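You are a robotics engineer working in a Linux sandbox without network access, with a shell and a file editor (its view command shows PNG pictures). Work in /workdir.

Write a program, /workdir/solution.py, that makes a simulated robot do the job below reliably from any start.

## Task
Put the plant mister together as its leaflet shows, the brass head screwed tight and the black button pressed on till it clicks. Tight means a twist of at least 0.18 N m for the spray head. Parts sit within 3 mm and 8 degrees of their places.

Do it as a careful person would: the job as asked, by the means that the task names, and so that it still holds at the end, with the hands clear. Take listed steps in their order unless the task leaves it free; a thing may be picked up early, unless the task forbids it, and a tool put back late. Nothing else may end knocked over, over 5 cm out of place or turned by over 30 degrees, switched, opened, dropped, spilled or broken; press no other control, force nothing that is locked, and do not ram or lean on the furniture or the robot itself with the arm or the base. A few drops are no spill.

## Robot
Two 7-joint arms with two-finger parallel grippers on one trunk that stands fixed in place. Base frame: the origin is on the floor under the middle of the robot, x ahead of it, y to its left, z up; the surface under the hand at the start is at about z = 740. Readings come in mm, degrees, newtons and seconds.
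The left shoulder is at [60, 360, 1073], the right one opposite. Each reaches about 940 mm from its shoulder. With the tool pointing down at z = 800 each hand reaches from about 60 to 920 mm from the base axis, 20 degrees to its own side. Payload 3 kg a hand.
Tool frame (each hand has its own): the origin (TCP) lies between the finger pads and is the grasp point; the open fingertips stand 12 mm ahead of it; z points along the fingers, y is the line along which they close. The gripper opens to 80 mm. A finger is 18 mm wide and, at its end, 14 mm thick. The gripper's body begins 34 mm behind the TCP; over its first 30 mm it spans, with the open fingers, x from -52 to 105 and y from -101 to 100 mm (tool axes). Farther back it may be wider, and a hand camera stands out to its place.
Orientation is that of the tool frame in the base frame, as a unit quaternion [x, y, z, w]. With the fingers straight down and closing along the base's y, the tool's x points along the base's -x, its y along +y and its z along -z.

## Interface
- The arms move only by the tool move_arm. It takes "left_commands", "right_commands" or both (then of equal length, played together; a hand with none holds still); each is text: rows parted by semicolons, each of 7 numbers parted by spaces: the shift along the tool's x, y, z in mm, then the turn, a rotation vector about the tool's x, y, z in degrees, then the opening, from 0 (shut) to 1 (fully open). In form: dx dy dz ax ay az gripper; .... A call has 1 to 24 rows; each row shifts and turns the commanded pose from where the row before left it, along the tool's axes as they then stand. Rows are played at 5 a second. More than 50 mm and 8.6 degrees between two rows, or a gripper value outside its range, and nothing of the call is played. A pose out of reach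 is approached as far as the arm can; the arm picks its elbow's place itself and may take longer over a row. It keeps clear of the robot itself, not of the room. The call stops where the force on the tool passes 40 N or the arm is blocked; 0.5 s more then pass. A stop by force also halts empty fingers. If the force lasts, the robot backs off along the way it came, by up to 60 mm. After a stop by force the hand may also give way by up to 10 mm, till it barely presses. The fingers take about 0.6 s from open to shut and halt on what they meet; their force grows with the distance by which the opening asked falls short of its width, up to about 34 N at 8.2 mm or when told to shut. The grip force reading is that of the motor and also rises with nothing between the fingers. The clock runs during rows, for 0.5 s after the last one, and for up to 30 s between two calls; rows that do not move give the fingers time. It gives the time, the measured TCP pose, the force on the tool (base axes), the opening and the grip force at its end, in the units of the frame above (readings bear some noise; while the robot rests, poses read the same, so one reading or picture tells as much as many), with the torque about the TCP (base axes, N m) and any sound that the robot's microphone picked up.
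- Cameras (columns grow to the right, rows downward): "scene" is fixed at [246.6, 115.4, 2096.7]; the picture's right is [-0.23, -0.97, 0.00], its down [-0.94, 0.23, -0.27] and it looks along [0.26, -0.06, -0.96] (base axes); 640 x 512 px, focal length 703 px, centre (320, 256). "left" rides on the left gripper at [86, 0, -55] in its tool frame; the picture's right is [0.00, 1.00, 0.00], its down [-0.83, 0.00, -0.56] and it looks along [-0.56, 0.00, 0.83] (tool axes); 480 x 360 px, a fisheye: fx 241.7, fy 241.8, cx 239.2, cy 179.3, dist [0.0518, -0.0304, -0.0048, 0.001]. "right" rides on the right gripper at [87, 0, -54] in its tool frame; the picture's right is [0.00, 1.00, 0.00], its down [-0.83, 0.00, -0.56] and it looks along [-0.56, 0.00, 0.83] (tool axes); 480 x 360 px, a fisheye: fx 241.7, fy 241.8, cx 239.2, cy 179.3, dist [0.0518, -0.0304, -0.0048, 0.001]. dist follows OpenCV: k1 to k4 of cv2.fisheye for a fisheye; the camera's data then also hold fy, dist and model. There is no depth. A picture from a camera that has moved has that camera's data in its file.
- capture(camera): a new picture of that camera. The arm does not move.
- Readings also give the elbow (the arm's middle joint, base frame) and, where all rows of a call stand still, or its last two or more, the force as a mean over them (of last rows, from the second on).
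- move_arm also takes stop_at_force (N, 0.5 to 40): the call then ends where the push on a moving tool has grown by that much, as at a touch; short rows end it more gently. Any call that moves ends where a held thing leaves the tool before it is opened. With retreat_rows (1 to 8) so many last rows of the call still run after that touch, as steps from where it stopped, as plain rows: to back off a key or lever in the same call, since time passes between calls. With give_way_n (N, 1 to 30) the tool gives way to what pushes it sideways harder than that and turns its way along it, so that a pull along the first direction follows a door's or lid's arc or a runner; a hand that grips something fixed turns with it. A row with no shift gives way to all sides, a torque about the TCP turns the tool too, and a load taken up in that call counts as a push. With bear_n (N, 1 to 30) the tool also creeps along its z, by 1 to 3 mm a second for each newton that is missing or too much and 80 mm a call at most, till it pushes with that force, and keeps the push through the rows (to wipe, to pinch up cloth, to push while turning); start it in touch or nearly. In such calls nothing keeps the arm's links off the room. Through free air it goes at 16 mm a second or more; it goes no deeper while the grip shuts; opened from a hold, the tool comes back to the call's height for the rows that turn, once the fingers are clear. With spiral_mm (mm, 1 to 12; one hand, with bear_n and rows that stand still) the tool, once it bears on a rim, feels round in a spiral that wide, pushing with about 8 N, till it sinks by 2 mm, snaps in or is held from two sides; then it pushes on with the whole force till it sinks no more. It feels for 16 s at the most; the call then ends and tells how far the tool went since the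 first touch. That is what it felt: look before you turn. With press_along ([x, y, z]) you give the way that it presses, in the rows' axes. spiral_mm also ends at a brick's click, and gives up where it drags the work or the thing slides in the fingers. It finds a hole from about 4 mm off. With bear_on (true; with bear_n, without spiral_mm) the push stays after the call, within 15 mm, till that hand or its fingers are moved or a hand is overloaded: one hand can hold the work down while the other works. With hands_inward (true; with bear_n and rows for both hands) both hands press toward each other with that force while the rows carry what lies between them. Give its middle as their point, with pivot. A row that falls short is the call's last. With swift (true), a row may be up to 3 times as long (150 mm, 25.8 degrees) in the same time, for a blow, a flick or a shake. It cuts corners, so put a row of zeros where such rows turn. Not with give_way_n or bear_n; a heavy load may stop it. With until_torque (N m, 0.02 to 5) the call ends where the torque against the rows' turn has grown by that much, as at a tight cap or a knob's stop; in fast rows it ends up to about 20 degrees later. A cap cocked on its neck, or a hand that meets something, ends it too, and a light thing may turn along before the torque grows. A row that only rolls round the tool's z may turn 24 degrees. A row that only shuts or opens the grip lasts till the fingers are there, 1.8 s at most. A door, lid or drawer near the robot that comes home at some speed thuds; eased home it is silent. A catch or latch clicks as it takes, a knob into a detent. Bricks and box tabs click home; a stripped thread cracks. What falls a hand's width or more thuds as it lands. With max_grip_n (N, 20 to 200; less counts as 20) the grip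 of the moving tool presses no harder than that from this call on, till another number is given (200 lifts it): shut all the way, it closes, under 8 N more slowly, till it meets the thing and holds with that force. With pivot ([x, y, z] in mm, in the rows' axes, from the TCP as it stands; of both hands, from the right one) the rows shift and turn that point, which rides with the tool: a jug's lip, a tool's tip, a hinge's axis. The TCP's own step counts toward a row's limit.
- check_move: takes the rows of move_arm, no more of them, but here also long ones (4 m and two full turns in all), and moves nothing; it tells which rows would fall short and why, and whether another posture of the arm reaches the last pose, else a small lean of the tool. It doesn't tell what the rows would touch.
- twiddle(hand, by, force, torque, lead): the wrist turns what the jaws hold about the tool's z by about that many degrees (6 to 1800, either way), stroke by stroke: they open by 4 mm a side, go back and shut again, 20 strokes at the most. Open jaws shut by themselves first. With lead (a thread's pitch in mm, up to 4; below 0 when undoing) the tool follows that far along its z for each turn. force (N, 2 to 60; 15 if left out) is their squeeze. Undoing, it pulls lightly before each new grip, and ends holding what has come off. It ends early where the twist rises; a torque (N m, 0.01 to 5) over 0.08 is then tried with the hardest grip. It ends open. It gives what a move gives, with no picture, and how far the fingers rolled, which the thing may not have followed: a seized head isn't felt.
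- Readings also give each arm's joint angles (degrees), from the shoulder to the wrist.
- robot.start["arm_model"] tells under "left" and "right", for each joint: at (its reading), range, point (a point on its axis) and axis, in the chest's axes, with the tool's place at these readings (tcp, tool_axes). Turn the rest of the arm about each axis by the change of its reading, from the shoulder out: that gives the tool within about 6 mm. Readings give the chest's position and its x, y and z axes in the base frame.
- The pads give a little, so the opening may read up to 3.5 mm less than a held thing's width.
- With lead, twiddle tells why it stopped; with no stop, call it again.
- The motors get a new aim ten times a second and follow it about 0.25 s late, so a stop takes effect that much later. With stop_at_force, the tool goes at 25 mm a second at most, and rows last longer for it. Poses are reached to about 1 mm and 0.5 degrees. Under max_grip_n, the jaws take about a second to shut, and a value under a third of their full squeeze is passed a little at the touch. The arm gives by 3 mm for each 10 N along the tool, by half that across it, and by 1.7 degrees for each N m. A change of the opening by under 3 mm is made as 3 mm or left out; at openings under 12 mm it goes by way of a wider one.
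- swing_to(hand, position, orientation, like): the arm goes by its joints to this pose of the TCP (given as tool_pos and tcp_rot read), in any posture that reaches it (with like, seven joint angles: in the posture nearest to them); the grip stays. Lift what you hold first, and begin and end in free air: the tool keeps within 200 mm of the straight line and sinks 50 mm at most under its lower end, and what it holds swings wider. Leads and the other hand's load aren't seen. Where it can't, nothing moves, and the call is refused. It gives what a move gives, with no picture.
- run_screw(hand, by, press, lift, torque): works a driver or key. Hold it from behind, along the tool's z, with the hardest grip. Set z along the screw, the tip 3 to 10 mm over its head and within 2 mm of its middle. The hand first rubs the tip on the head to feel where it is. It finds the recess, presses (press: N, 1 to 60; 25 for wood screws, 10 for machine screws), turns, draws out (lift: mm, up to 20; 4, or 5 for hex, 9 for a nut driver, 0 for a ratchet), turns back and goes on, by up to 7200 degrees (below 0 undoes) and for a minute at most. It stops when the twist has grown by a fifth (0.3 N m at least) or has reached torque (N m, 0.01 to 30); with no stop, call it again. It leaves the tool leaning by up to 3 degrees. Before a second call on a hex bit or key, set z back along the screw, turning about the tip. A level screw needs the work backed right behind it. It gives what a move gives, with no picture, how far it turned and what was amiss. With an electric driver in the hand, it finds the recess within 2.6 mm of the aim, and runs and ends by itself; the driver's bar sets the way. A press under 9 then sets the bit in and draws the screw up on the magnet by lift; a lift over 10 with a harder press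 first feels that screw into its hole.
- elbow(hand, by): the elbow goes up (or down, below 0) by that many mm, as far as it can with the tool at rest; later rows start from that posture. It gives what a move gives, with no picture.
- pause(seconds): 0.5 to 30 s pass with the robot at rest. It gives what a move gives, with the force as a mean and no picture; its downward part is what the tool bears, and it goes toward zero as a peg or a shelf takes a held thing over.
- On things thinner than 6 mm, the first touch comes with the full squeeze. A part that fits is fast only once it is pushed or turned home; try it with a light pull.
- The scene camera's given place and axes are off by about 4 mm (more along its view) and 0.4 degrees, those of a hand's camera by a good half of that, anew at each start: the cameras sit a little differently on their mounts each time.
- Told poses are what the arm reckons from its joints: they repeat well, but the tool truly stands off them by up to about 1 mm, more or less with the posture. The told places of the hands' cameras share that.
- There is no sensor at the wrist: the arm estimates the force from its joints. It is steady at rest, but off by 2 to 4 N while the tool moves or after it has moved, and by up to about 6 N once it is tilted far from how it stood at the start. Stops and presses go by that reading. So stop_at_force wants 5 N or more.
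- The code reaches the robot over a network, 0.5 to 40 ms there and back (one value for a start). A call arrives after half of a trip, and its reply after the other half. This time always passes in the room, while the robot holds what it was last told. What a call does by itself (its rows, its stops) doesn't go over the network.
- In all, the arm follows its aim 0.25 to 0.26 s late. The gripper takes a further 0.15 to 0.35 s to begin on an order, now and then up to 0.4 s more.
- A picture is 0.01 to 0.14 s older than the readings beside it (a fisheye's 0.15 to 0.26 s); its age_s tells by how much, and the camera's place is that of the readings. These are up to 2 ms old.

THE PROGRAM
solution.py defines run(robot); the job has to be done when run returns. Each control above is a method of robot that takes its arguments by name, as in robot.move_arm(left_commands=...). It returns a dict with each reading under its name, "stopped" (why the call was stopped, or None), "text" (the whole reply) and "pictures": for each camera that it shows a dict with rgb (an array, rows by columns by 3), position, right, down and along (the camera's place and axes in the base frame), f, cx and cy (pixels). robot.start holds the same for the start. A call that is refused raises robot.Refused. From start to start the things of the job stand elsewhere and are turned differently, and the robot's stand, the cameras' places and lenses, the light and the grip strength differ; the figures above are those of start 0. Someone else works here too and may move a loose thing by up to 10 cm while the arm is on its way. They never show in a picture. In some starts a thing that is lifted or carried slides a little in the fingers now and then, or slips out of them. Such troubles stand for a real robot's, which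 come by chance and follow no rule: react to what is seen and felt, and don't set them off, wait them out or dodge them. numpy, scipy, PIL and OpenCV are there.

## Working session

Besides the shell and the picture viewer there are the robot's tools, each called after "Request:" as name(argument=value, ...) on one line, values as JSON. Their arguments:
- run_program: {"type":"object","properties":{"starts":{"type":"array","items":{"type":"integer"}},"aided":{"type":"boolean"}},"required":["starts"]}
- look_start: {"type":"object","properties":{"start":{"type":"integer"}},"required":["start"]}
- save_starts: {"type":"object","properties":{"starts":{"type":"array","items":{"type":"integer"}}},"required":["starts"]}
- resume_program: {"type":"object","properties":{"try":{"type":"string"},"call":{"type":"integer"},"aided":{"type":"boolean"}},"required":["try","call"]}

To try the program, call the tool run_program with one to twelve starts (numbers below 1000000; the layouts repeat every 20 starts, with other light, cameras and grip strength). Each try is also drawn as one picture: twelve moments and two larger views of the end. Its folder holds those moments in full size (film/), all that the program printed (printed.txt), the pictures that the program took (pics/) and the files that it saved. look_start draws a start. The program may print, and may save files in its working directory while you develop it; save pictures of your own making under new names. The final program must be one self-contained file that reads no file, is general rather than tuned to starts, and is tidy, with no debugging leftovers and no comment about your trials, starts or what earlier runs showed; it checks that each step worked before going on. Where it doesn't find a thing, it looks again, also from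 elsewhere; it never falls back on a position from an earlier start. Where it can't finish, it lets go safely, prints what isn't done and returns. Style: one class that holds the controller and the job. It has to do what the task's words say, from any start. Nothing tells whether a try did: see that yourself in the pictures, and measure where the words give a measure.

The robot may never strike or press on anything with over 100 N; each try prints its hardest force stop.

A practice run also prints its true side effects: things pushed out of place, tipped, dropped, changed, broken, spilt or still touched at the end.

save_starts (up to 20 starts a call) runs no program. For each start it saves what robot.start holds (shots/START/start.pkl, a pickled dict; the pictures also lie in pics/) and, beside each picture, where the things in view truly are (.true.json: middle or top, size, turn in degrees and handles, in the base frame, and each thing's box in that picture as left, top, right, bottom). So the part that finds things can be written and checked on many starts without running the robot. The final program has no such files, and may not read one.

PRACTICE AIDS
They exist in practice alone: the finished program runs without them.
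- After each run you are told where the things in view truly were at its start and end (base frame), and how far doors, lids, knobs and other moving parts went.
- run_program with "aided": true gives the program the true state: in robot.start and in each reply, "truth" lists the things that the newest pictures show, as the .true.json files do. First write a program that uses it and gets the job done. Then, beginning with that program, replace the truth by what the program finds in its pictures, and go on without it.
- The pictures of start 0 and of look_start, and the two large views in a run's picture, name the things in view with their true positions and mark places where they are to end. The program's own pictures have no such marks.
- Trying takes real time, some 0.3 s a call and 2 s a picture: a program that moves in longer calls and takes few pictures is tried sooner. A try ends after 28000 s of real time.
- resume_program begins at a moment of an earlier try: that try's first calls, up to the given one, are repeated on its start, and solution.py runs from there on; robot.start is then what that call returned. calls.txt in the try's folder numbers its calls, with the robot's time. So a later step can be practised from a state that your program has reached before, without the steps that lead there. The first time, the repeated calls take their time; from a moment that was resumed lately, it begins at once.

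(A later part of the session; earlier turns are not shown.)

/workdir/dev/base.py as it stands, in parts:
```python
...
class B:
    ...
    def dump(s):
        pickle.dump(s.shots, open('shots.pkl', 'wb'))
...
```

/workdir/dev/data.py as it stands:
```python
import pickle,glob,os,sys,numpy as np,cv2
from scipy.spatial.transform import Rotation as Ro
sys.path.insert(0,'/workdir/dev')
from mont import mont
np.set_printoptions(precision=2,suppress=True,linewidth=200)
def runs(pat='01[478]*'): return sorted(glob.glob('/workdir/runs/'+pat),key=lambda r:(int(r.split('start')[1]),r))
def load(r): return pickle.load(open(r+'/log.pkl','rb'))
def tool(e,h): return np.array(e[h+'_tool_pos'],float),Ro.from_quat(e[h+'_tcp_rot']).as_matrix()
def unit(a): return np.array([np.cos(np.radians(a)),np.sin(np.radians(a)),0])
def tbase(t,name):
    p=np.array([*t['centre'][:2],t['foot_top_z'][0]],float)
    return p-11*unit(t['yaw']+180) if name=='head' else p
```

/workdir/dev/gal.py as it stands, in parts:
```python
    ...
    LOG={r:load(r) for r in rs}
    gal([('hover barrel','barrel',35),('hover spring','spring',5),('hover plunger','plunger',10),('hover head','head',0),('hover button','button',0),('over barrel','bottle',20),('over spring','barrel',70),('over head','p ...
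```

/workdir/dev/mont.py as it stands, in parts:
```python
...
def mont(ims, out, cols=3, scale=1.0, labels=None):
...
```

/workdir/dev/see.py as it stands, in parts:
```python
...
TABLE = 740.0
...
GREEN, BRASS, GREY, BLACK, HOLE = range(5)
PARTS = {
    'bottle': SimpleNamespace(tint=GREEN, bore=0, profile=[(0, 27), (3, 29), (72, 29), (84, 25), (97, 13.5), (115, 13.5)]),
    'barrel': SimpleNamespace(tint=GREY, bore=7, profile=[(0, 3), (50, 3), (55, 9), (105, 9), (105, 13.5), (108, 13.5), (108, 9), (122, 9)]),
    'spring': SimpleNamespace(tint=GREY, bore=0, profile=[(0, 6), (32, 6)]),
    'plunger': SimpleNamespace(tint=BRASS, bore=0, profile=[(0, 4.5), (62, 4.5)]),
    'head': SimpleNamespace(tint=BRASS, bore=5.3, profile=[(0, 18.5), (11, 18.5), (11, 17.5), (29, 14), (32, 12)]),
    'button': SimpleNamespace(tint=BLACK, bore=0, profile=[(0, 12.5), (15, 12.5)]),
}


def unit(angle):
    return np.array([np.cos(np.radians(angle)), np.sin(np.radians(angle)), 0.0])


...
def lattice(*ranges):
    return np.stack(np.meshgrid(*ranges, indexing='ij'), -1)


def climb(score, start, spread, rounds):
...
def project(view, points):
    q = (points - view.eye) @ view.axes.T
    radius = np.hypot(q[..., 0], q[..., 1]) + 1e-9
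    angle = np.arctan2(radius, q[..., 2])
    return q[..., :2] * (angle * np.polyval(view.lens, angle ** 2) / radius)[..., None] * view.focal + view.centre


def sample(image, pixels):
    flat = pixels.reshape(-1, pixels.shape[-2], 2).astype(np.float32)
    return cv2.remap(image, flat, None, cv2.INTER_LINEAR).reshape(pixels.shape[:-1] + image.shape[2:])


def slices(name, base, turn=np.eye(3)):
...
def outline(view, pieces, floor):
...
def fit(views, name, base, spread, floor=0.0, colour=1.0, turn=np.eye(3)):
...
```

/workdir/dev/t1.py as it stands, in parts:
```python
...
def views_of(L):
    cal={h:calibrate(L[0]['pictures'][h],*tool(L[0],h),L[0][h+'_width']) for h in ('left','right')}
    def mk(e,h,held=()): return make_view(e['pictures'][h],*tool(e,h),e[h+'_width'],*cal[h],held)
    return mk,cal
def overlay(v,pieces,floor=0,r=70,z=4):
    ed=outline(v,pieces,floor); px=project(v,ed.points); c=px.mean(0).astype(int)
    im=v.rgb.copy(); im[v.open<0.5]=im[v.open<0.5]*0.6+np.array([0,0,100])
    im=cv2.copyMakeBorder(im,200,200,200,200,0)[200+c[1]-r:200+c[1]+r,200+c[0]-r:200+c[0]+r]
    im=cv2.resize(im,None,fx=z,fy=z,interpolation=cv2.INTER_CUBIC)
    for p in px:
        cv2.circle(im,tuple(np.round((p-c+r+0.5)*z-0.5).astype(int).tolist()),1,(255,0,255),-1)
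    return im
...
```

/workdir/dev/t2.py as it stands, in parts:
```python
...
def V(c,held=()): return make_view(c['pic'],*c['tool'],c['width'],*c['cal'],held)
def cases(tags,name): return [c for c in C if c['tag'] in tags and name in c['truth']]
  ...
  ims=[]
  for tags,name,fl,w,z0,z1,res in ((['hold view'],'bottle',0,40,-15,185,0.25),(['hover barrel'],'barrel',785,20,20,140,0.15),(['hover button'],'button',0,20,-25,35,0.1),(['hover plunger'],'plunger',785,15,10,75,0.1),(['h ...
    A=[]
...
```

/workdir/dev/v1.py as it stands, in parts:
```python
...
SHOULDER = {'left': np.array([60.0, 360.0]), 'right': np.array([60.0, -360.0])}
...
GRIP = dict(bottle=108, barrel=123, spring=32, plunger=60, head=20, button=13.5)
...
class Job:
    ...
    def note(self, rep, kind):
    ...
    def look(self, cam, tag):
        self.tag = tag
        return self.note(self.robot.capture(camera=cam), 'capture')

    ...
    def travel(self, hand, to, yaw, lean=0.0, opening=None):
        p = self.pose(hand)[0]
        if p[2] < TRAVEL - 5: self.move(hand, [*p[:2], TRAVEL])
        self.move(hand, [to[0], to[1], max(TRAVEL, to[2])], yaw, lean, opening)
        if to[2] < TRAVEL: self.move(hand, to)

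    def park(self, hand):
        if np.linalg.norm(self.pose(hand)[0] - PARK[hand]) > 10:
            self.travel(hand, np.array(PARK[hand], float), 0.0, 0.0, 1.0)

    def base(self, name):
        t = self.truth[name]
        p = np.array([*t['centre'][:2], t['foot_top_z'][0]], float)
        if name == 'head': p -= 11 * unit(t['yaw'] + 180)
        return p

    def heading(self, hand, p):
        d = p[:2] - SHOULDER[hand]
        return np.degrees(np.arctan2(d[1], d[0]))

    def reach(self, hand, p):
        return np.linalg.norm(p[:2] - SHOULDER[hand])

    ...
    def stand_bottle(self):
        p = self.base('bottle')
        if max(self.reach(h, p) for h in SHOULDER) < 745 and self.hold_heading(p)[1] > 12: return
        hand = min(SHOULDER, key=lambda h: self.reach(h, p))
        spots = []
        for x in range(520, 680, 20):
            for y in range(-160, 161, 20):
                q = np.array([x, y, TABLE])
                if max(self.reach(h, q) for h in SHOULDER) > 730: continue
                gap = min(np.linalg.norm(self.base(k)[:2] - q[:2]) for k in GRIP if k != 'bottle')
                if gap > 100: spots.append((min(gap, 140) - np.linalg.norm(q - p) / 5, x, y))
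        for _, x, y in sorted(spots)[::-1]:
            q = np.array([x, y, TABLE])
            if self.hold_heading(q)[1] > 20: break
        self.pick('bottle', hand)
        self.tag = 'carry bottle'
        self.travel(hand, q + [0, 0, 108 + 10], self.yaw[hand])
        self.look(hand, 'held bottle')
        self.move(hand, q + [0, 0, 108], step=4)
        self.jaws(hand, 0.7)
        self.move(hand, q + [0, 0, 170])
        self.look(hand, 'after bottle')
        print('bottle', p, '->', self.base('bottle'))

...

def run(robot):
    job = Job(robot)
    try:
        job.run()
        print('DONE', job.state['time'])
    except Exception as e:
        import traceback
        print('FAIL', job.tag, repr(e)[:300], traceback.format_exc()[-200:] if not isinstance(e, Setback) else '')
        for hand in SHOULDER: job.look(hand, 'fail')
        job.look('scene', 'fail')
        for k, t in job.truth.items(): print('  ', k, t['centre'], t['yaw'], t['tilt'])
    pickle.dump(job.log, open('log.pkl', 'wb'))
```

View /tmp/a.png

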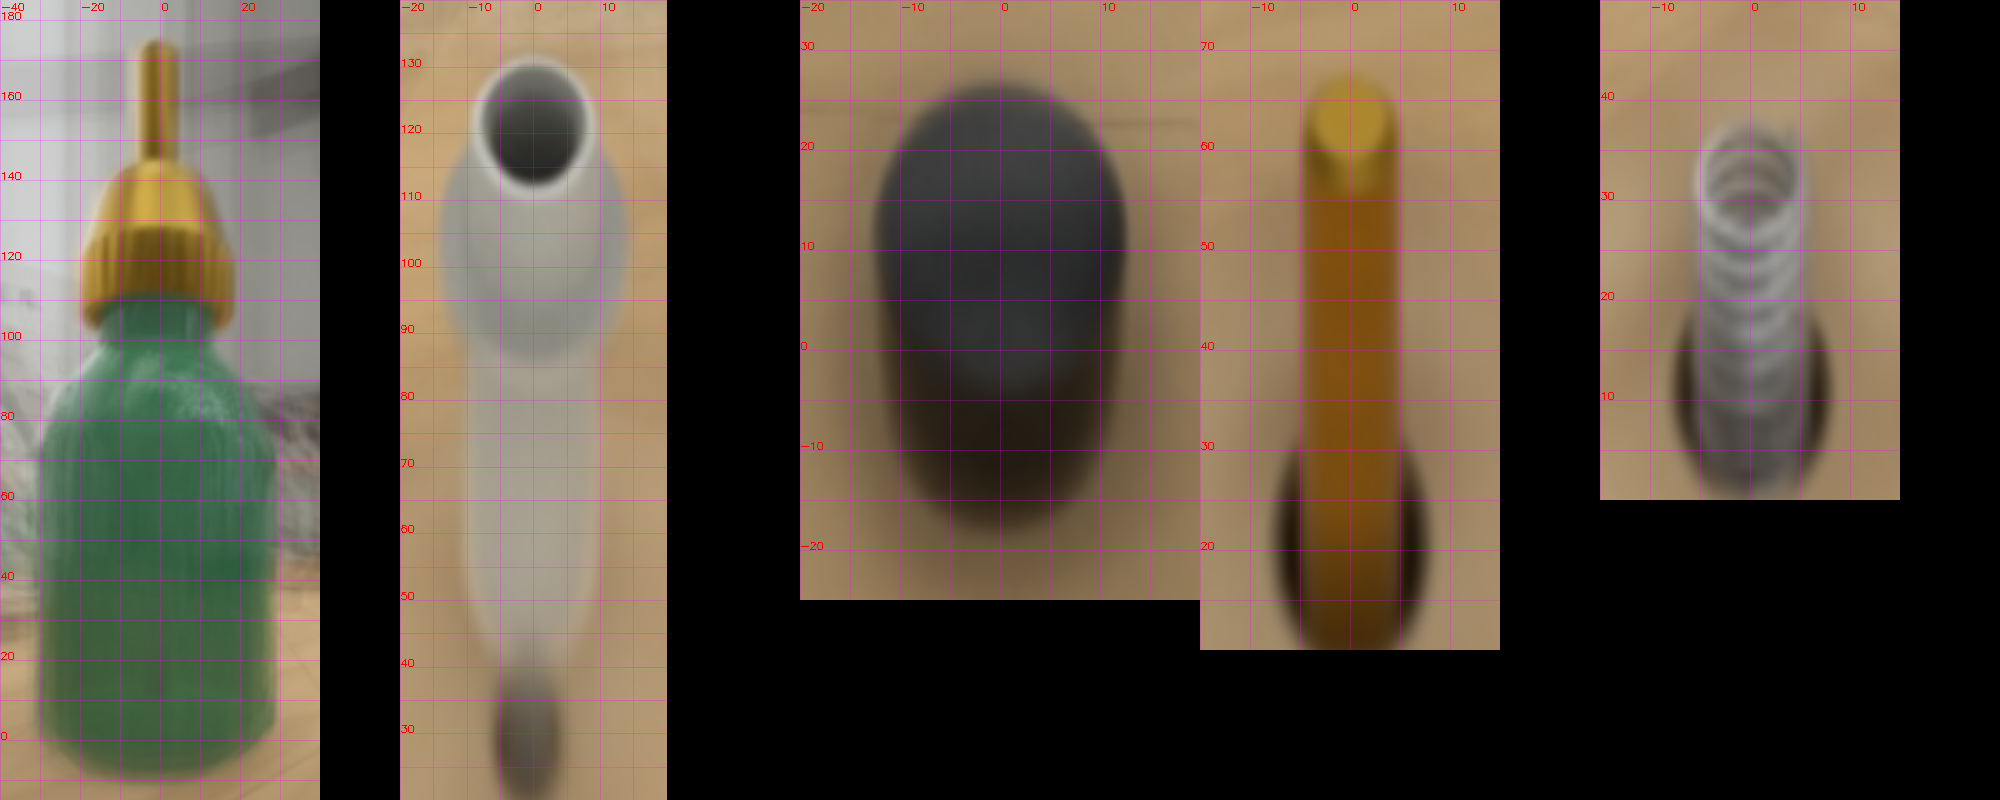

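```bash
cd /workdir/dev && cat > t3.py <<'E'
from t2 import *
import sys
def rawscore(v,name,b,fl):
    ed=outline(v,slices(name,b),fl)
    def sc(sh):
        px=project(v,ed.points+sh[:,None]); g=np.linalg.norm(sample(v.log,px-0.6*ed.normal)-sample(v.log,px+0.6*ed.normal),axis=-1)
        w=ed.weight*sample(v.open,px); return (np.sqrt(g)*w).sum(1)/w.sum(1)
    sh,s=climb(sc,[0,0,0],[1.5,1.5,0],3); return b+sh,s
M={'barrel':(['hover barrel','after barrel'],lambda a:dict(bore=a[0],profile=[(0,3),(50,3),(55,a[1]),(105,a[1]),(105,a[2]),(a[4],a[2]),(a[4],a[3]),(122,a[3])]),[7.9,9.8,14,9.3,107.5],[.2,.2,.2,.2,1]),
'plunger':(['hover plunger','after plunger'],lambda a:dict(profile=[(0,a[0]),(a[1],a[0]),(62,a[2])]),[4.6,60,3.5],[.1,.7,.3]),
'spring':(['hover spring'],lambda a:dict(profile=[(0,a[0]),(32,a[0])]),[5.8],[.2]),
'button':(['hover button','after button'],lambda a:dict(profile=[(0,a[0]),(a[1],a[2]),(a[3],8),(15,0)]),[12.3,11.5,12.5,14],[.2,.5,.2,.4]),
'head':(['hover head'],lambda a:dict(bore=a[0],profile=[(0,a[1]),(a[2],a[1]),(a[2],a[3]),(29,a[4]),(32,a[5])]),[5.3,18.5,11,17.5,14,12.5],[.2,.2,1,.3,.3,.3]),
'bottle':(['over barrel','hover bottle','after bottle'],lambda a:dict(profile=[(0,a[0]),(3,a[1]),(a[2],a[1]),(84,a[3]),(97,13.5),(115,a[4])]),[27,29,72,25,13.5],[.5,.3,2,.7,.3])}
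for name in sys.argv[1:]:
    tags,f,a,st=M[name]; a=np.array(a,float); st=np.array(st,float)
    def put(a): vars(PARTS[name]).update(f(a))
    put(a); S=[]
    for c in cases(tags,name)[:24]:
        v=V(c); b=tbase(c['truth'][name],name); fl=(785 if name in('barrel','spring','plunger') else 0) if b[2]<800 and 'after' not in c['tag'] else {'barrel':856,'plunger':875}.get(name,0)
        S.append([v,fit([v],name,b,[5,5,0],fl)[0],fl])
    def ev(a): put(a); return np.mean([rawscore(v,name,b,fl)[1] for v,b,fl in S])
    best=ev(a)
    for it in range(3):
        for i in range(len(a)):
            for sg in (1,-1):
                ok=False
                while True:
                    t=a.copy(); t[i]+=sg*st[i]; s=ev(t)
                    if s>best: a,best,ok=t,s,True
                    else: break
                if ok: break
        st*=0.7
    print(name,a,best,flush=True)
E
(timeout 550 python t3.py barrel spring button & timeout 550 python t3.py plunger head bottle; wait)
```

```text
plunger [ 4.7  60.34  4.1 ] 0.6018412206092104
barrel [  7.34   9.6   14.06   9.5  107.5 ] 0.5660348947201946
spring [5.66] 0.44411767791208795
head [ 5.2  18.6  13.49 17.2  14.   12.65] 0.6940346338775144
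button [11.92 12.59 12.36 14.  ] 0.7191837211600519
bottle [27.   28.76 66.   25.   14.55] 0.43533499055933583
```

```bash
cd /workdir/dev && python - <<'E'
s=open('see.py').read()
a=s.index("PARTS = {"); b=s.index("def unit")
s=s[:a]+'''PARTS = {
    'bottle': SimpleNamespace(tint=GREEN, bore=0, profile=[(0, 27), (3, 29), (68, 29), (84, 25), (97, 14), (115, 14)]),
    'barrel': SimpleNamespace(tint=GREY, bore=7.4, profile=[(0, 3), (50, 3), (55, 9.6), (105, 9.6), (105, 14), (107.5, 14), (107.5, 9.5), (122, 9.5)]),
    'spring': SimpleNamespace(tint=GREY, bore=0, profile=[(0, 5.7), (32, 5.7)]),
    'plunger': SimpleNamespace(tint=BRASS, bore=0, profile=[(0, 4.7), (60.3, 4.7), (62, 3.9)]),
    'head': SimpleNamespace(tint=BRASS, bore=5.2, profile=[(0, 18.6), (13.5, 18.6), (13.5, 17.2), (29, 14), (32, 12.6)]),
    'button': SimpleNamespace(tint=BLACK, bore=0, profile=[(0, 12), (12.5, 12.4), (14, 8), (15, 0)]),
}


'''+s[b:]
open('see.py','w').write(s)
E
cat > t4.py <<'E'
from t2 import *
rng=np.random.default_rng(1)
T=[('hover bottle','bottle',0),('over barrel','bottle',0),('hover barrel','barrel',785),('after barrel','barrel',854),('over spring','barrel',854),('over plunger','barrel',854),('hover spring','spring',785),('hover plunger','plunger',785),('after plunger','plunger',875),('over head','plunger',875),('hover head','head',0),('stroke','head',0),('held view','head',0),('over button','plunger',880),('hover button','button',0),('after button','button',0)]
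import sys
for tag,name,fl in T:
    E=[]
    for c in cases([tag],name)[::4 if tag=='stroke' else 1]:
        held=[]
        if tag.startswith('over'):
            k=tag.split()[1]; held=slices(k,tbase(c['truth'][k],k))
        v=V(c,held); b=tbase(c['truth'][name],name)
        p,s=fit([v],name,b+[*rng.uniform(-5,5,2),0],[12,12,0],fl); E.append([*((p-b)@c['tool'][1])[:2],s])
    E=np.array(E); print(f'{tag:14s}{name:8s}',len(E),'mean',E.mean(0),'sd',E.std(0),'max',abs(E[:,:2]-E[:,:2].mean(0)).max(0),'minscore',E[:,2].min().round(2))
E
python t4.py
```

```text
hover bottle  bottle   7 mean [-2.26  0.    0.64] sd [0.93 0.72 0.09] max [1.63 1.  ] minscore 0.53
over barrel   bottle   19 mean [-0.95 -0.23  0.67] sd [1.08 0.85 0.07] max [2.88 1.79] minscore 0.52
hover barrel  barrel   19 mean [-1.85 -0.48  0.64] sd [1.57 0.69 0.08] max [3.9  1.62] minscore 0.45
after barrel  barrel   19 mean [-0.14  0.36  0.68] sd [1.11 0.8  0.06] max [2.45 2.3 ] minscore 0.57
over spring   barrel   19 mean [-0.98 -0.01  0.68] sd [0.76 0.57 0.05] max [1.59 1.37] minscore 0.6
over plunger  barrel   19 mean [-0.93 -0.17  0.69] sd [1.25 0.8  0.05] max [2.35 1.68] minscore 0.61
hover spring  spring   19 mean [0.26 0.22 0.76] sd [1.85 0.83 0.1 ] max [3.59 2.21] minscore 0.54
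hover plunger plunger  19 mean [-0.48 -0.02  0.98] sd [1.62 0.73 0.01] max [3.66 1.51] minscore 0.95
after plunger plunger  19 mean [0.76 0.47 0.98] sd [2.01 0.6  0.02] max [5.98 1.18] minscore 0.89
over head     plunger  14 mean [-0.03 -0.16  0.97] sd [1.44 0.77 0.03] max [2.93 1.51] minscore 0.9
hover head    head     22 mean [-0.89 -0.06  0.81] sd [1.25 1.39 0.19] max [3.22 4.19] minscore 0.01
stroke        head     29 mean [0.58 0.03 0.59] sd [2.43 1.63 0.06] max [4.76 3.69] minscore 0.4
held view     head     15 mean [ 1.8  -0.37  0.48] sd [1.59 1.59 0.07] max [3.11 3.04] minscore 0.32
over button   plunger  9 mean [-0.23 -0.11  0.83] sd [1.21 0.6  0.02] max [2.82 1.06] minscore 0.78
hover button  button   9 mean [-1.82  0.35  0.51] sd [1.58 1.01 0.2 ] max [2.47 2.51] minscore 0.21
after button  button   8 mean [-0.41 -0.3   0.87] sd [0.71 0.9  0.11] max [1.28 1.38] minscore 0.68
```

```bash
cd /workdir/dev && cat > t5.py <<'E'
from t2 import *
rng=np.random.default_rng(1)
T=[('over barrel','bottle',0),('hover barrel','barrel',785),('after barrel','barrel',854),('over spring','barrel',854),('over plunger','barrel',854),('hover spring','spring',785),('hover plunger','plunger',785),('after plunger','plunger',875),('over head','plunger',875),('hover head','head',0),('over button','plunger',880),('hover button','button',0)]
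R={}
for j,(tag,name,fl) in enumerate(T):
    for c in cases([tag],name):
        held=[]
        if tag.startswith('over'):
            k=tag.split()[1]; held=slices(k,tbase(c['truth'][k],k))
        v=V(c,held); b=tbase(c['truth'][name],name)
        p,s=fit([v],name,b+[*rng.uniform(-5,5,2),0],[12,12,0],fl)
        R.setdefault((c['run'][4:],c['hand'][0],tuple(c['cal'][0].round(1))),{})[j]=(*((p-b)@c['tool'][1])[:2],s)
print(' '*30+' '.join(f'{t[0][:2]+t[0].split()[1][:3]:>5s}' for t in T))
for k,r in sorted(R.items()):
    print(f'{k[0]:8s}{k[1]} {str(np.array(k[2])):20s}'+' '.join(f'{r[j][0]:5.1f}' if j in r else '     ' for j in range(len(T))),'|',' '.join(f'{r[j][1]:4.1f}' for j in sorted(r)))
E
python t5.py
```

```text
                              ovbar hobar afbar ovspr ovplu hospr hoplu afplu ovhea hohea ovbut hobut
start0  l [ 1.1  0.1 -2. ]      0.8  -0.5   2.0  -0.3  -0.7  -1.5  -1.4   2.5                         | -1.3 -0.0  0.2 -0.5 -1.9  0.5 -0.8  0.6
start0  r [-0.3  0.3 -6.8]                                                      0.1  -1.5  -0.3  -2.9 | -0.1 -1.9 -0.7  0.8
start1  l [0.1 1.2 0. ]        -1.1  -5.8  -0.3  -1.1  -2.6   1.7  -0.0   1.5                         | -0.8  0.3  1.2  0.1 -0.2  1.4  0.7  1.1
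start1  r [0.6 0.5 3. ]                                                         1.0  -2.9  -0.0  -2.0 | -1.6 -0.5 -0.3 -0.1
start10 l [1.1 0.7 0.3]         0.2  -1.3   0.2  -0.7   0.8   1.7   0.8   0.4                         | -0.1 -0.3  1.4  0.0  0.7  0.1 -0.3  1.1
start10 r [0.3 1.1 2.5]                                                        -2.1  -0.5  -1.1  -4.0 | -1.1 -2.4 -0.3  0.8
start11 l [-0.8 -0.4 -2.9]      0.5  -1.0   1.6  -0.1   0.5   2.1   2.3   2.9                         |  1.7 -0.0  0.7 -0.7  0.5  1.4  0.9  0.7
start11 r [-0.4 -4.4 -1.5]                                                     -1.7  -1.9             |  0.3 -0.6
start12 l [-0.2  3.   3.7]     -0.2  -2.8   0.0  -2.6   0.4  -2.4  -2.5   2.1                         | -1.0 -1.8 -0.4 -1.0 -1.3  0.1 -0.6 -0.1
start12 r [0.9 2.4 0.5]                                                         0.9  -0.2             |  0.2 -1.2
start13 l [-2.4  0.7  0.6]      0.1  -2.7   0.8  -1.9   0.2   1.7  -1.6   0.0                         |  0.2 -1.3  1.6  0.3  0.8  1.0  0.6  1.5
start13 r [1.3 2.4 0.2]                                                               0.1             | -1.6
start14 l [ 0.2 -2.5 -2.2]     -1.9  -2.9   0.0  -1.9  -2.1  -3.4  -4.2   1.3                         | -0.4 -0.4  0.1  0.1 -0.1 -0.2 -0.3 -0.1
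start14 r [-0.9 -1.  -3. ]                                                           -0.8             |  0.3
start15 r [ 0.6  2.2 -2. ]     -1.1   0.8  -1.1  -1.8   0.4   3.4   1.4   2.9         0.8             | -0.7 -0.7  0.4  0.5 -0.1  0.7  0.6 -0.2  0.2
start16 l [-1.7 -0.7 -3.8]     -0.4   0.4  -0.5  -0.4   1.3   3.5  -0.3  -1.6                         |  0.4  0.2  0.7 -0.0  0.0 -0.9 -1.2  0.7
start16 r [1.4 2.6 2. ]                                                         2.9   0.1             |  0.1  0.2
start17 l [-3.4  0.   3.1]     -2.0  -2.5   0.6  -0.2  -2.7   1.1  -0.2   3.2                         | -1.0 -0.9  0.1  0.3  0.2 -0.1 -0.7  1.2
start17 r [ 0.9 -1.  -1.6]                                                           -1.6             |  0.7
start19 l [-3.9 -0.4  1.8]     -0.3  -1.5  -0.3                                       0.9             |  1.0 -0.2  0.3  0.3
start19 r [ 0.5  3.  -3.1]                       -1.2  -1.4  -0.1  -1.3   0.8                         |  0.6  0.3  0.6  1.2  0.8
start2  r [ 1.   0.5 -1.4]     -2.2  -1.2  -0.7  -0.9  -1.6  -1.2   0.8  -0.4   0.3   0.2             | -1.3 -1.7 -0.7 -0.6 -0.7 -0.6 -0.6 -0.7 -0.2  1.7
start3  l [-3.  -3.   1.1]     -0.2  -0.7  -0.2  -0.6  -1.2   1.3  -0.8   1.7                         | -1.8 -1.2 -0.3 -1.4 -1.4 -0.1 -0.4  0.5
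start3  r [-0.6  1.2  0.1]                                                     -0.3  -1.6  -1.0   0.5 |  1.3  0.2  1.0  0.1
start4  l [ 0.3 -0.9 -0.9]     -1.4   0.4  -1.4  -0.7  -0.5  -0.4   1.9  -5.2               0.9  -0.4 |  0.8 -0.4  0.4  0.7  0.0 -2.0  0.2 -0.3  0.2 -0.3
start4  r [-0.4  1.6 -0.5]                                                     -2.0  -1.4             | -0.6 -0.8
start5  l [-1.1 -1.1  1.4]     -1.2  -3.8   1.3  -0.2  -1.4  -1.1  -2.4  -0.2  -0.5  -1.4  -0.5  -3.2 |  0.5 -0.7  1.1  0.8  0.5  1.1 -0.4  0.5  0.8  0.1  0.6 -0.2
start6  l [-0.2  2.4  1.9]     -2.0  -2.2  -0.1  -1.1  -1.6  -0.5  -2.3   0.7                         | -0.1 -0.2  0.1  0.4 -0.5  0.2  0.3  0.6
start6  r [2.5 3.  0.8]                                                         1.8  -0.9   2.6   0.6 | -0.9  0.3 -1.0 -0.1
start7  r [-2.6  0.   0.3]     -3.8  -2.7  -2.6  -1.6  -3.3   1.4  -0.4  -1.5   0.6  -1.3             |  1.2  1.1  0.8  0.4  1.5  1.0  1.5  0.9  0.6 -0.7
start8  l [ 0.2  0.4 -0.1]     -1.2  -2.0  -0.4  -1.9  -1.7  -1.1   1.2   3.0  -0.1  -0.8  -1.4  -2.1 | -0.0 -0.4  0.8 -0.0 -1.0 -0.7 -0.7  0.5 -0.0 -1.6  0.0 -0.8
start9  r [ 3.8  0.3 -3. ]     -1.0  -3.0  -1.8   0.1  -0.9  -1.0   0.1   0.2  -0.7  -2.1  -1.5  -2.9 | -0.9 -0.5 -1.9 -0.2 -0.4  0.8 -0.4 -0.3 -1.0  1.7 -0.3  2.9
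```

```bash
cd /workdir/dev && cat > t6.py <<'E'
from t2 import *
rng=np.random.default_rng(1)
ims=[];lab=[]
for run,tag,name,fl in (('start4','after plunger','plunger',875),('start17','after plunger','plunger',875),('start14','hover plunger','plunger',785),('start11','hover plunger','plunger',785),('start16','hover spring','spring',785),('start14','hover spring','spring',785),('start1','hover barrel','barrel',785),('start10','hover button','button',0),('start9','hover button','button',0),('start10','hover head','head',0),('start7','over plunger','barrel',854),('start7','over barrel','bottle',0)):
    c=[c for c in cases([tag],name) if c['run'][4:]==run][0]
    v=V(c); b=tbase(c['truth'][name],name); E=[]
    for k in range(6):
        p,s=fit([v],name,b+[*rng.uniform(-5,5,2),0],[12,12,0],fl); E.append(((p-b)@c['tool'][1])[0])
    print(run,tag,np.array(E),round(s,2),c['truth'][name]['tilt'],c['pic']['age_s'],(np.array(c['pic']['position'])-c['tool'][0])@c['tool'][1])
    ims.append(overlay(v,slices(name,p),fl,50,4)); lab.append(run+tag)
mont(ims,'/tmp/a.png',cols=4,labels=lab)
E
python t6.py
```

```text
start4 after plunger [-5.26 -5.2  -5.26 -5.23 -5.23 -5.25] 0.97 0 0.253 [ 84.9    0.24 -55.36]
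start17 after plunger [3.19 3.2  3.19 3.2  3.18 3.17] 0.98 0 0.23 [ 86.3    0.35 -55.31]
start14 hover plunger [-4.14 -4.15 -4.14 -4.13 -4.14 -4.14] 0.99 0 0.19 [ 86.4   -0.38 -55.64]
start11 hover plunger [2.14 2.18 2.14 2.15 2.13 2.2 ] 0.99 0 0.167 [ 86.49   0.09 -55.51]
start16 hover spring [3.52 3.48 3.52 3.57 3.52 3.45] 0.93 0 0.237 [ 85.73   0.56 -54.77]
start14 hover spring [-3.34 -3.31 -3.31 -3.32 -3.31 -3.3 ] 0.7 0 0.184 [ 85.8   -0.54 -55.71]
start1 hover barrel [-5.76 -5.81 -5.81 -5.73 -5.76 -5.83] 0.73 2 0.181 [ 85.24   0.33 -55.12]
start10 hover button [-4.03 -4.05 -4.03 -4.03 -4.03 -4.04] 0.54 0 0.206 [ 83.55  -0.64 -54.62]
start9 hover button [-2.99 -2.89 -2.94 -2.91 -2.94 -2.92] 0.52 0 0.214 [ 84.17  -0.11 -54.6 ]
start10 hover head [-0.43 -0.43 -0.45 -0.43 -0.44 -0.47] 0.83 0 0.187 [ 85.63  -1.77 -54.83]
start7 over plunger [-3.31 -3.29 -3.28 -3.32 -3.31 -3.37] 0.72 0 0.21 [ 86.96   0.41 -54.49]
start7 over barrel [-3.63 -3.62 -3.64 -3.71 -3.59 -3.63] 0.6 0 0.22 [ 87.12   0.54 -54.67]
```

View /tmp/a.png

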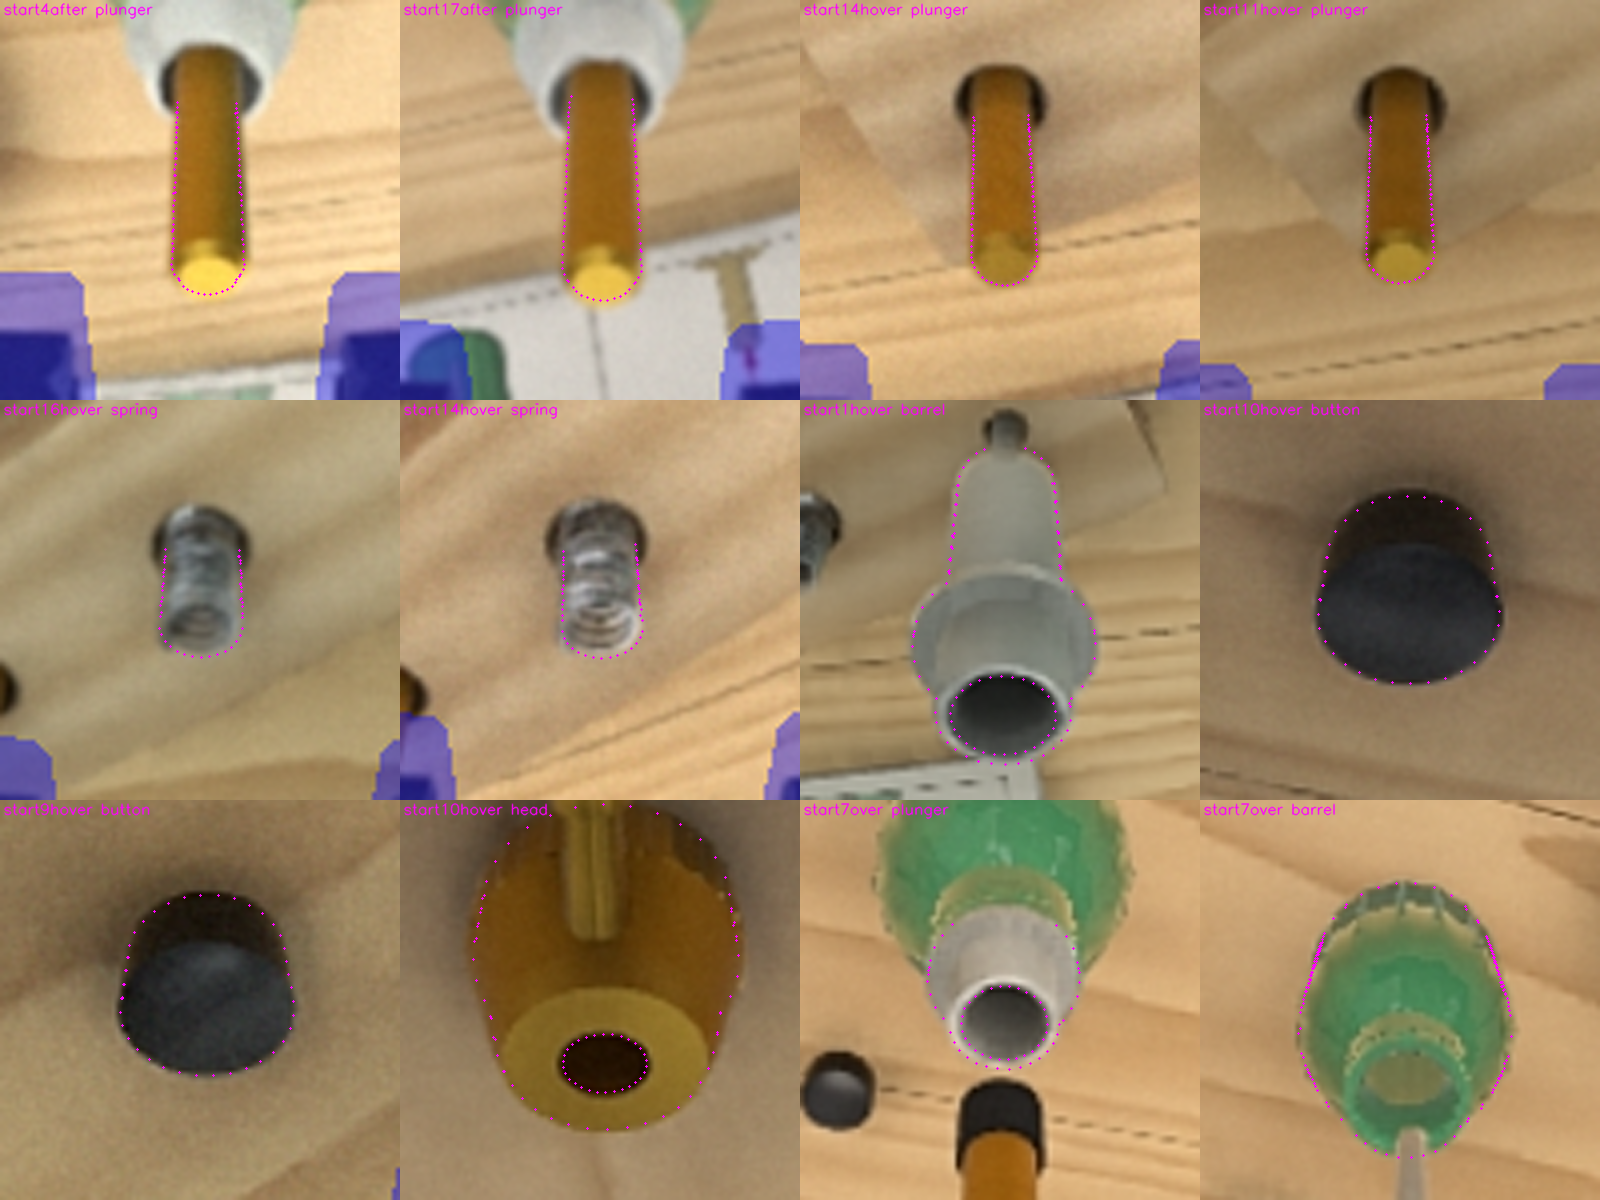

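```bash
cd /workdir && cp solution.py dev/v1_copy_check.py && cmp dev/v1.py dev/v1_copy_check.py && rm dev/v1_copy_check.py; python - <<'E'
s=open('/workdir/dev/v1.py').read()
s=s[:s.index('def run(robot):')]
s+='''
def run(robot):
    job = Job(robot)
    for hand in SHOULDER: job.park(hand)
    job.look('scene', 'survey')
    a, b = job.base('barrel'), job.base('plunger')
    for hand in SHOULDER:
        for name in ('plunger', 'button', 'head', 'barrel'):
            p = job.base(name) + [0, 0, GRIP[name] + 45]
            if job.reach(hand, p) > 740 or p[0] > 740: continue
            if name == 'plunger': p[2] += 30
            job.travel(hand, p, job.heading(hand, p) / 2, 0, 0.5)
            for k in range(3):
                job.look(hand, f'settle {name} {k}')
                job.note(robot.pause(seconds=0.5), 'pause')
        job.park(hand)
    pickle.dump(job.log, open('log.pkl', 'wb'))
'''
open('/workdir/solution.py','w').write(s)
E
```

```text
(no output)
```

Request:
run_program(starts=[4,10,14], aided=true)

```text
start 4: the program ran to its end; ended at 70 s after 68 calls; force stops 0; side effects: none; picture: runs/019_start4/film.png
truly, at the start (base frame, mm): mister bottle middle [685.0, 141.0, 797.0], turned -60.0 degrees; pump barrel middle [646.0, 41.0, 807.0], turned -108.0 degrees; pump spring middle [629.0, -5.0, 788.0], turned -108.0 degrees; pump plunger middle [614.0, -53.0, 793.0], turned -108.0 degrees; spray head middle [668.0, -158.0, 756.0], turned 61.0 degrees; thumb button middle [447.0, -66.0, 748.0], turned 96.0 degrees; pump parts holder middle [629.0, -5.0, 761.0], turned -108.0 degrees; corner post middle [487.0, -460.0, 819.0], turned 0.0 degrees; clear pane middle [637.0, -469.0, 803.0], turned 0.0 degrees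; mister leaflet middle [886.0, -29.0, 873.0], turned -92.0 degrees; corner post middle [487.0, -510.0, 819.0], turned -90.0 degrees; clear pane middle [637.0, -513.0, 803.0], turned 0.0 degrees
truly, at the end (base frame, mm): mister bottle middle [685.0, 141.0, 797.0], turned -60.0 degrees; pump barrel middle [646.0, 41.0, 807.0], turned -108.0 degrees; pump spring middle [629.0, -5.0, 788.0], turned -108.0 degrees; pump plunger middle [614.0, -53.0, 793.0], turned -108.0 degrees; spray head middle [668.0, -158.0, 756.0], turned 61.0 degrees; thumb button middle [447.0, -66.0, 748.0], turned 96.0 degrees; corner post middle [487.0, -460.0, 819.0], turned 0.0 degrees; corner post middle [487.0, -510.0, 819.0], turned -90.0 degrees; corner post middle [487.0, -560.0, 819.0], turned -90.0 degrees; corner post middle [487.0, -610.0, 819.0], turned -180.0 degrees; post holder middle [487.0, -535.0, 753.0], turned -90.0 degrees; clear pane middle [637.0, -469.0, 803.0], turned 0.0 degrees; clear pane middle [637.0, -513.0, 803.0], turned 0.0 degrees; clear pane middle [637.0, -557.0, 803.0], turned 0.0 degrees; clear pane middle [637.0, -601.0, 803.0], turned 0.0 degrees; pane holder middle [637.0, -535.0, 753.0], turned -90.0 degrees

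start 10: the program ran to its end; ended at 35 s after 32 calls; force stops 0; side effects: none; picture: runs/019_start10/film.png
truly, at the start (base frame, mm): mister bottle middle [670.0, 92.0, 797.0], turned 178.0 degrees; pump barrel middle [593.0, 268.0, 807.0], turned -64.0 degrees; pump spring middle [614.0, 223.0, 788.0], turned -64.0 degrees; pump plunger middle [636.0, 178.0, 793.0], turned -64.0 degrees; spray head middle [733.0, -164.0, 756.0], turned 79.0 degrees; thumb button middle [756.0, -10.0, 748.0], turned -79.0 degrees; corner post middle [587.0, -310.0, 819.0], turned 0.0 degrees; corner post middle [587.0, -360.0, 819.0], turned -90.0 degrees; corner post middle [587.0, -410.0, 819.0], turned -90.0 degrees; clear pane middle [737.0, -319.0, 803.0], turned 0.0 degrees; post holder middle [587.0, -385.0, 753.0], turned -90.0 degrees; corner post middle [587.0, -460.0, 819.0], turned 180.0 degrees; clear pane middle [737.0, -363.0, 803.0], turned 0.0 degrees; clear pane middle [737.0, -407.0, 803.0], turned 0.0 degrees; pump parts holder middle [614.0, 223.0, 761.0], turned -64.0 degrees; pane holder middle [737.0, -385.0, 753.0], turned -90.0 degrees
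truly, at the end (base frame, mm): mister bottle middle [670.0, 92.0, 797.0], turned 178.0 degrees; pump barrel middle [593.0, 268.0, 807.0], turned -64.0 degrees; pump spring middle [614.0, 223.0, 788.0], turned -64.0 degrees; pump plunger middle [636.0, 178.0, 793.0], turned -64.0 degrees; spray head middle [733.0, -164.0, 756.0], turned 79.0 degrees; thumb button middle [756.0, -10.0, 748.0], turned -79.0 degrees; corner post middle [587.0, -460.0, 819.0], turned 180.0 degrees; corner post middle [587.0, -410.0, 819.0], turned -90.0 degrees; corner post middle [587.0, -360.0, 819.0], turned -90.0 degrees; corner post middle [587.0, -310.0, 819.0], turned 0.0 degrees; post holder middle [587.0, -385.0, 753.0], turned -90.0 degrees; clear pane middle [737.0, -451.0, 803.0], turned 0.0 degrees; clear pane middle [737.0, -407.0, 803.0], turned 0.0 degrees; clear pane middle [737.0, -363.0, 803.0], turned 0.0 degrees

start 14: the program crashed; ended at 11 s after 7 calls; force stops 0; side effects: mister bottle is still touched; picture: runs/019_start14/film.png
truly, at the start (base frame, mm): mister bottle middle [537.0, -45.0, 797.0], turned 9.0 degrees; pump barrel middle [724.0, 162.0, 807.0], turned -78.0 degrees; pump spring middle [732.0, 114.0, 788.0], turned -78.0 degrees; pump plunger middle [742.0, 65.0, 793.0], turned -78.0 degrees; spray head middle [595.0, -218.0, 756.0], turned 157.0 degrees; thumb button middle [630.0, -56.0, 748.0], turned 60.0 degrees; corner post middle [587.0, -410.0, 819.0], turned 0.0 degrees; corner post middle [587.0, -460.0, 819.0], turned -90.0 degrees; corner post middle [587.0, -510.0, 819.0], turned -90.0 degrees; pump parts holder middle [732.0, 114.0, 761.0], turned -78.0 degrees; corner post middle [587.0, -560.0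, 819.0], turned -180.0 degrees; post holder middle [587.0, -485.0, 753.0], turned -90.0 degrees; clear pane middle [737.0, -419.0, 803.0], turned 0.0 degrees; clear pane middle [737.0, -463.0, 803.0], turned 0.0 degrees; clear pane middle [737.0, -507.0, 803.0], turned 0.0 degrees
truly, at the end (base frame, mm): mister bottle middle [538.0, -45.0, 798.0], turned 9.0 degrees; pump barrel middle [724.0, 162.0, 807.0], turned -78.0 degrees; pump spring middle [732.0, 114.0, 788.0], turned -78.0 degrees; pump plunger middle [742.0, 65.0, 793.0], turned -78.0 degrees; spray head middle [595.0, -218.0, 756.0], turned 157.0 degrees; thumb button middle [630.0, -56.0, 748.0], turned 60.0 degrees; pump parts holder middle [732.0, 114.0, 761.0], turned -78.0 degrees; corner post middle [587.0, -460.0, 819.0], turned -90.0 degrees; corner post middle [587.0, -510.0, 819.0], turned -90.0 degrees; corner post middle [587.0, -410.0, 819.0], turned 0.0 degrees; corner post middle [587.0, -560.0, 819.0], turned -180.0 degrees; mister leaflet middle [976.0, -107.0, 873.0], turned -86.0 degrees; post holder middle [587.0, -485.0, 753.0], turned -90.0 degrees; clear pane middle [737.0, -419.0, 803.0], turned 0.0 degrees; clear pane middle [737.0, -463.0, 803.0], turned 0.0 degrees; clear pane middle [737.0, -507.0, 803.0], turned 0.0 degrees
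Traceback (most recent call last):
  File "solution.py", line 345, in run
    job.travel(hand, p, job.heading(hand, p) / 2, 0, 0.5)
    ~~~~~~~~~~^^^^^^^^^^^^^^^^^^^^^^^^^^^^^^^^^^^^^^^^^^^
  File "solution.py", line 108, in travel
    if to[2] < TRAVEL: self.move(hand, to)
                       ~~~~~~~~~^^^^^^^^^^
  File "solution.py", line 84, in move
    if np.linalg.norm(self.pose(hand)[0] - to) > 4: raise Setback(f'short {to} {self.pose(hand)[:3]} {rep["text"][rep["text"].find("out of"):][:200]}')
                                                    ^^^^^^^^^^^^^^^^^^^^^^^^^^^^^^^^^^^^^^^^^^^^^^^^^^^^^^^^^^^^^^^^^^^^^^^^^^^^^^^^^^^^^^^^^^^^^^^^^^^
<run_path>.Setback: short [630.  -56.  798.5] (array([629.9, -56.4, 802.9]), np.float64(-18.188160078006092), np.float64(1.0187753395785826)) ]
```

```bash
cd /workdir/dev && cat > t7.py <<'E'
from t1 import *
for r in runs('019*'):
    if not os.path.exists(r+'/log.pkl'): continue
    L=load(r); mk,cal=views_of(L); s=''
    for i,e in enumerate(L):
        if e['tag'].startswith('settle') and e['pictures']:
            _,name,k=e['tag'].split(); h=list(e['pictures'])[0]; v=mk(e,h); b=tbase(e['truth'][name],name)
            p,sc=fit([v],name,b,[8,8,0],785 if name in('barrel','plunger') else 0)
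            R=tool(e,h)[1]
            if k=='0': s+=f'\n{h[0]} {name:8s}'
            s+=f"{((p-b)@R)[:2]} moved{(tool(L[i+1],h)[0]-tool(e,h)[0])@R} "
    print(s)
E
python t7.py
```

```text
l plunger [-1.11  0.43] moved[ 0.06  0.19 -0.2 ] [-0.63  0.37] moved[0. 0. 0.] [-0.5   0.33] moved[0. 0. 0.] 
l button  [-2.42  0.8 ] moved[-0.01  0.22  0.  ] [-1.1   0.28] moved[0. 0. 0.] [-1.16  0.28] moved[0. 0. 0.] 
l barrel  [-1.38 -0.53] moved[ 0.12  0.07 -0.3 ] [-2.18 -0.48] moved[0. 0. 0.] [-2.1  -0.56] moved[0. 0. 0.] 
r plunger [-1.77  0.21] moved[ 0.15 -0.17  0.4 ] [-1.21 -0.14] moved[-0.   0.  -0.1] [-1.18 -0.13] moved[ 0.02 -0.1  -0.  ] 
r button  [1.22 0.8 ] moved[-0.25 -0.51 -0.1 ] [-1.42  0.14] moved[ 0.09  0.03 -0.  ] [-1.43  0.08] moved[-0.09 -0.03  0.  ] 
r head    [-1.27  0.66] moved[ 0.77 -0.38  0.3 ] [-1.75  0.53] moved[0. 0. 0.] [-1.83  0.51] moved[0. 0. 0.] 
r barrel  [-1.53  0.43] moved[ 0.12 -0.38  0.2 ] [-1.74 -1.08] moved[-0.  -0.   0.1] [-1.87 -1.06] moved[0. 0. 0.] 

l plunger [ 1.07 -0.92] moved[0.02 0.1  0.2 ] [ 0.56 -0.31] moved[0. 0. 0.] [ 0.59 -0.29] moved[0. 0. 0.] 
l barrel  [-4.02 -0.4 ] moved[0.43 0.26 0.5 ] [-2.17 -0.1 ] moved[0. 0. 0.] [-2.17 -0.1 ] moved[0. 0. 0.] 
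r head    [-0.67 -0.37] moved[ 0.01 -0.1   0.1 ] [-0.62 -0.69] moved[-0.  -0.  -0.1] [-0.6  -0.78] moved[0. 0. 0.] 
```

```bash
cd /workdir
cd dev && cat > t8.py <<'E'
from t1 import *
import json
for s in range(20):
    T={}
    for f in glob.glob(f'/workdir/shots/{s}/pics/*.true.json'):
        d=json.load(open(f)); d=d if isinstance(d,list) else d.get('things',d.get('truth'))
        for t in d: T[(t['name'],tuple(t['centre']))]=t
    P=[t for t in T.values() if t['name'] in('mister bottle','pump barrel','pump plunger','spray head','thumb button')]
    O=[t for t in T.values() if not t['name'].startswith(('mister','pump','spray','thumb'))]
    best=[]
    for p in P:
        for o in O:
            d=np.array(p['centre'])-o['centre']; a=o['yaw']
            g=np.hypot(max(abs(d@unit(a))-o['size'][0]/2,0),max(abs(d@unit(a+90))-o['size'][1]/2,0)); best.append((round(g),p['name'][-6:],o['name'],o['foot_top_z'][1]))
    print(s,sorted(best)[:2])
ims=[]
G=lattice(np.arange(1000,300,-4.0),np.arange(450,-550,-4.0),[TABLE])[:,:,0]
for r in runs()[:20]:
    L=load(r); mk,cal=views_of(L)
    V=[mk(e,h) for e in L if e['pictures'] and e['tag'] in('start','survey') for h in e['pictures'] if h!='scene']
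    seen=np.array([sample(v.open,project(v,G)) for v in V]); wood=np.array([sample(v.wood,project(v,G)) for v in V])
    grey=np.array([sample(v.tints[GREY],project(v,G)) for v in V]);green=np.array([sample(v.tints[GREEN],project(v,G)) for v in V])
    n=seen.sum(0)+1e-3
    im=np.stack([((1-wood)*seen).sum(0)/n,(green*seen).sum(0)/n,(grey*seen).sum(0)/n],-1); im[n<0.5]=0.3
    ims.append((im*255).astype(np.uint8))
mont(ims,'/tmp/a.png',cols=5,scale=1.5,labels=[r[-7:] for r in runs()])
E
python t8.py
```

```text
0 [(140, 'y head', 'post holder', 766.0), (158, 'y head', 'corner post', 889.0)]
1 [(244, 'button', 'corner post', 889.0), (277, 'button', 'corner post', 889.0)]
2 [(189, 'y head', 'post holder', 766.0), (199, 'y head', 'pane holder', 766.0)]
3 [(213, 'button', 'pane holder', 766.0), (218, 'button', 'post holder', 766.0)]
4 [(310, 'y head', 'clear pane', 858.0), (340, 'y head', 'corner post', 889.0)]
5 [(320, 'button', 'corner post', 889.0), (331, 'button', 'clear pane', 858.0)]
6 [(189, 'button', 'pane holder', 766.0), (210, 'button', 'clear pane', 858.0)]
7 [(123, 'y head', 'pane holder', 766.0), (144, 'y head', 'clear pane', 858.0)]
8 [(230, 'y head', 'post holder', 766.0), (248, 'y head', 'corner post', 889.0)]
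9 [(149, 'y head', 'pane holder', 766.0), (158, 'y head', 'post holder', 766.0)]
10 [(133, 'y head', 'pane holder', 766.0), (154, 'y head', 'clear pane', 858.0)]
11 [(274, 'y head', 'pane holder', 766.0), (287, 'y head', 'post holder', 766.0)]
12 [(217, 'button', 'post holder', 766.0), (238, 'button', 'corner post', 889.0)]
13 [(212, 'y head', 'clear pane', 858.0), (256, 'y head', 'clear pane', 858.0)]
14 [(167, 'y head', 'post holder', 766.0), (183, 'y head', 'corner post', 889.0)]
15 [(232, 'button', 'pane holder', 766.0), (252, 'button', 'clear pane', 858.0)]
16 [(262, 'button', 'post holder', 766.0), (266, 'y head', 'post holder', 766.0)]
17 [(242, 'y head', 'pane holder', 766.0), (262, 'y head', 'clear pane', 858.0)]
18 [(189, 'button', 'corner post', 889.0), (458, 'y head', 'corner post', 889.0)]
19 [(112, 'bottle', 'pane holder', 766.0), (132, 'bottle', 'clear pane', 858.0)]
```

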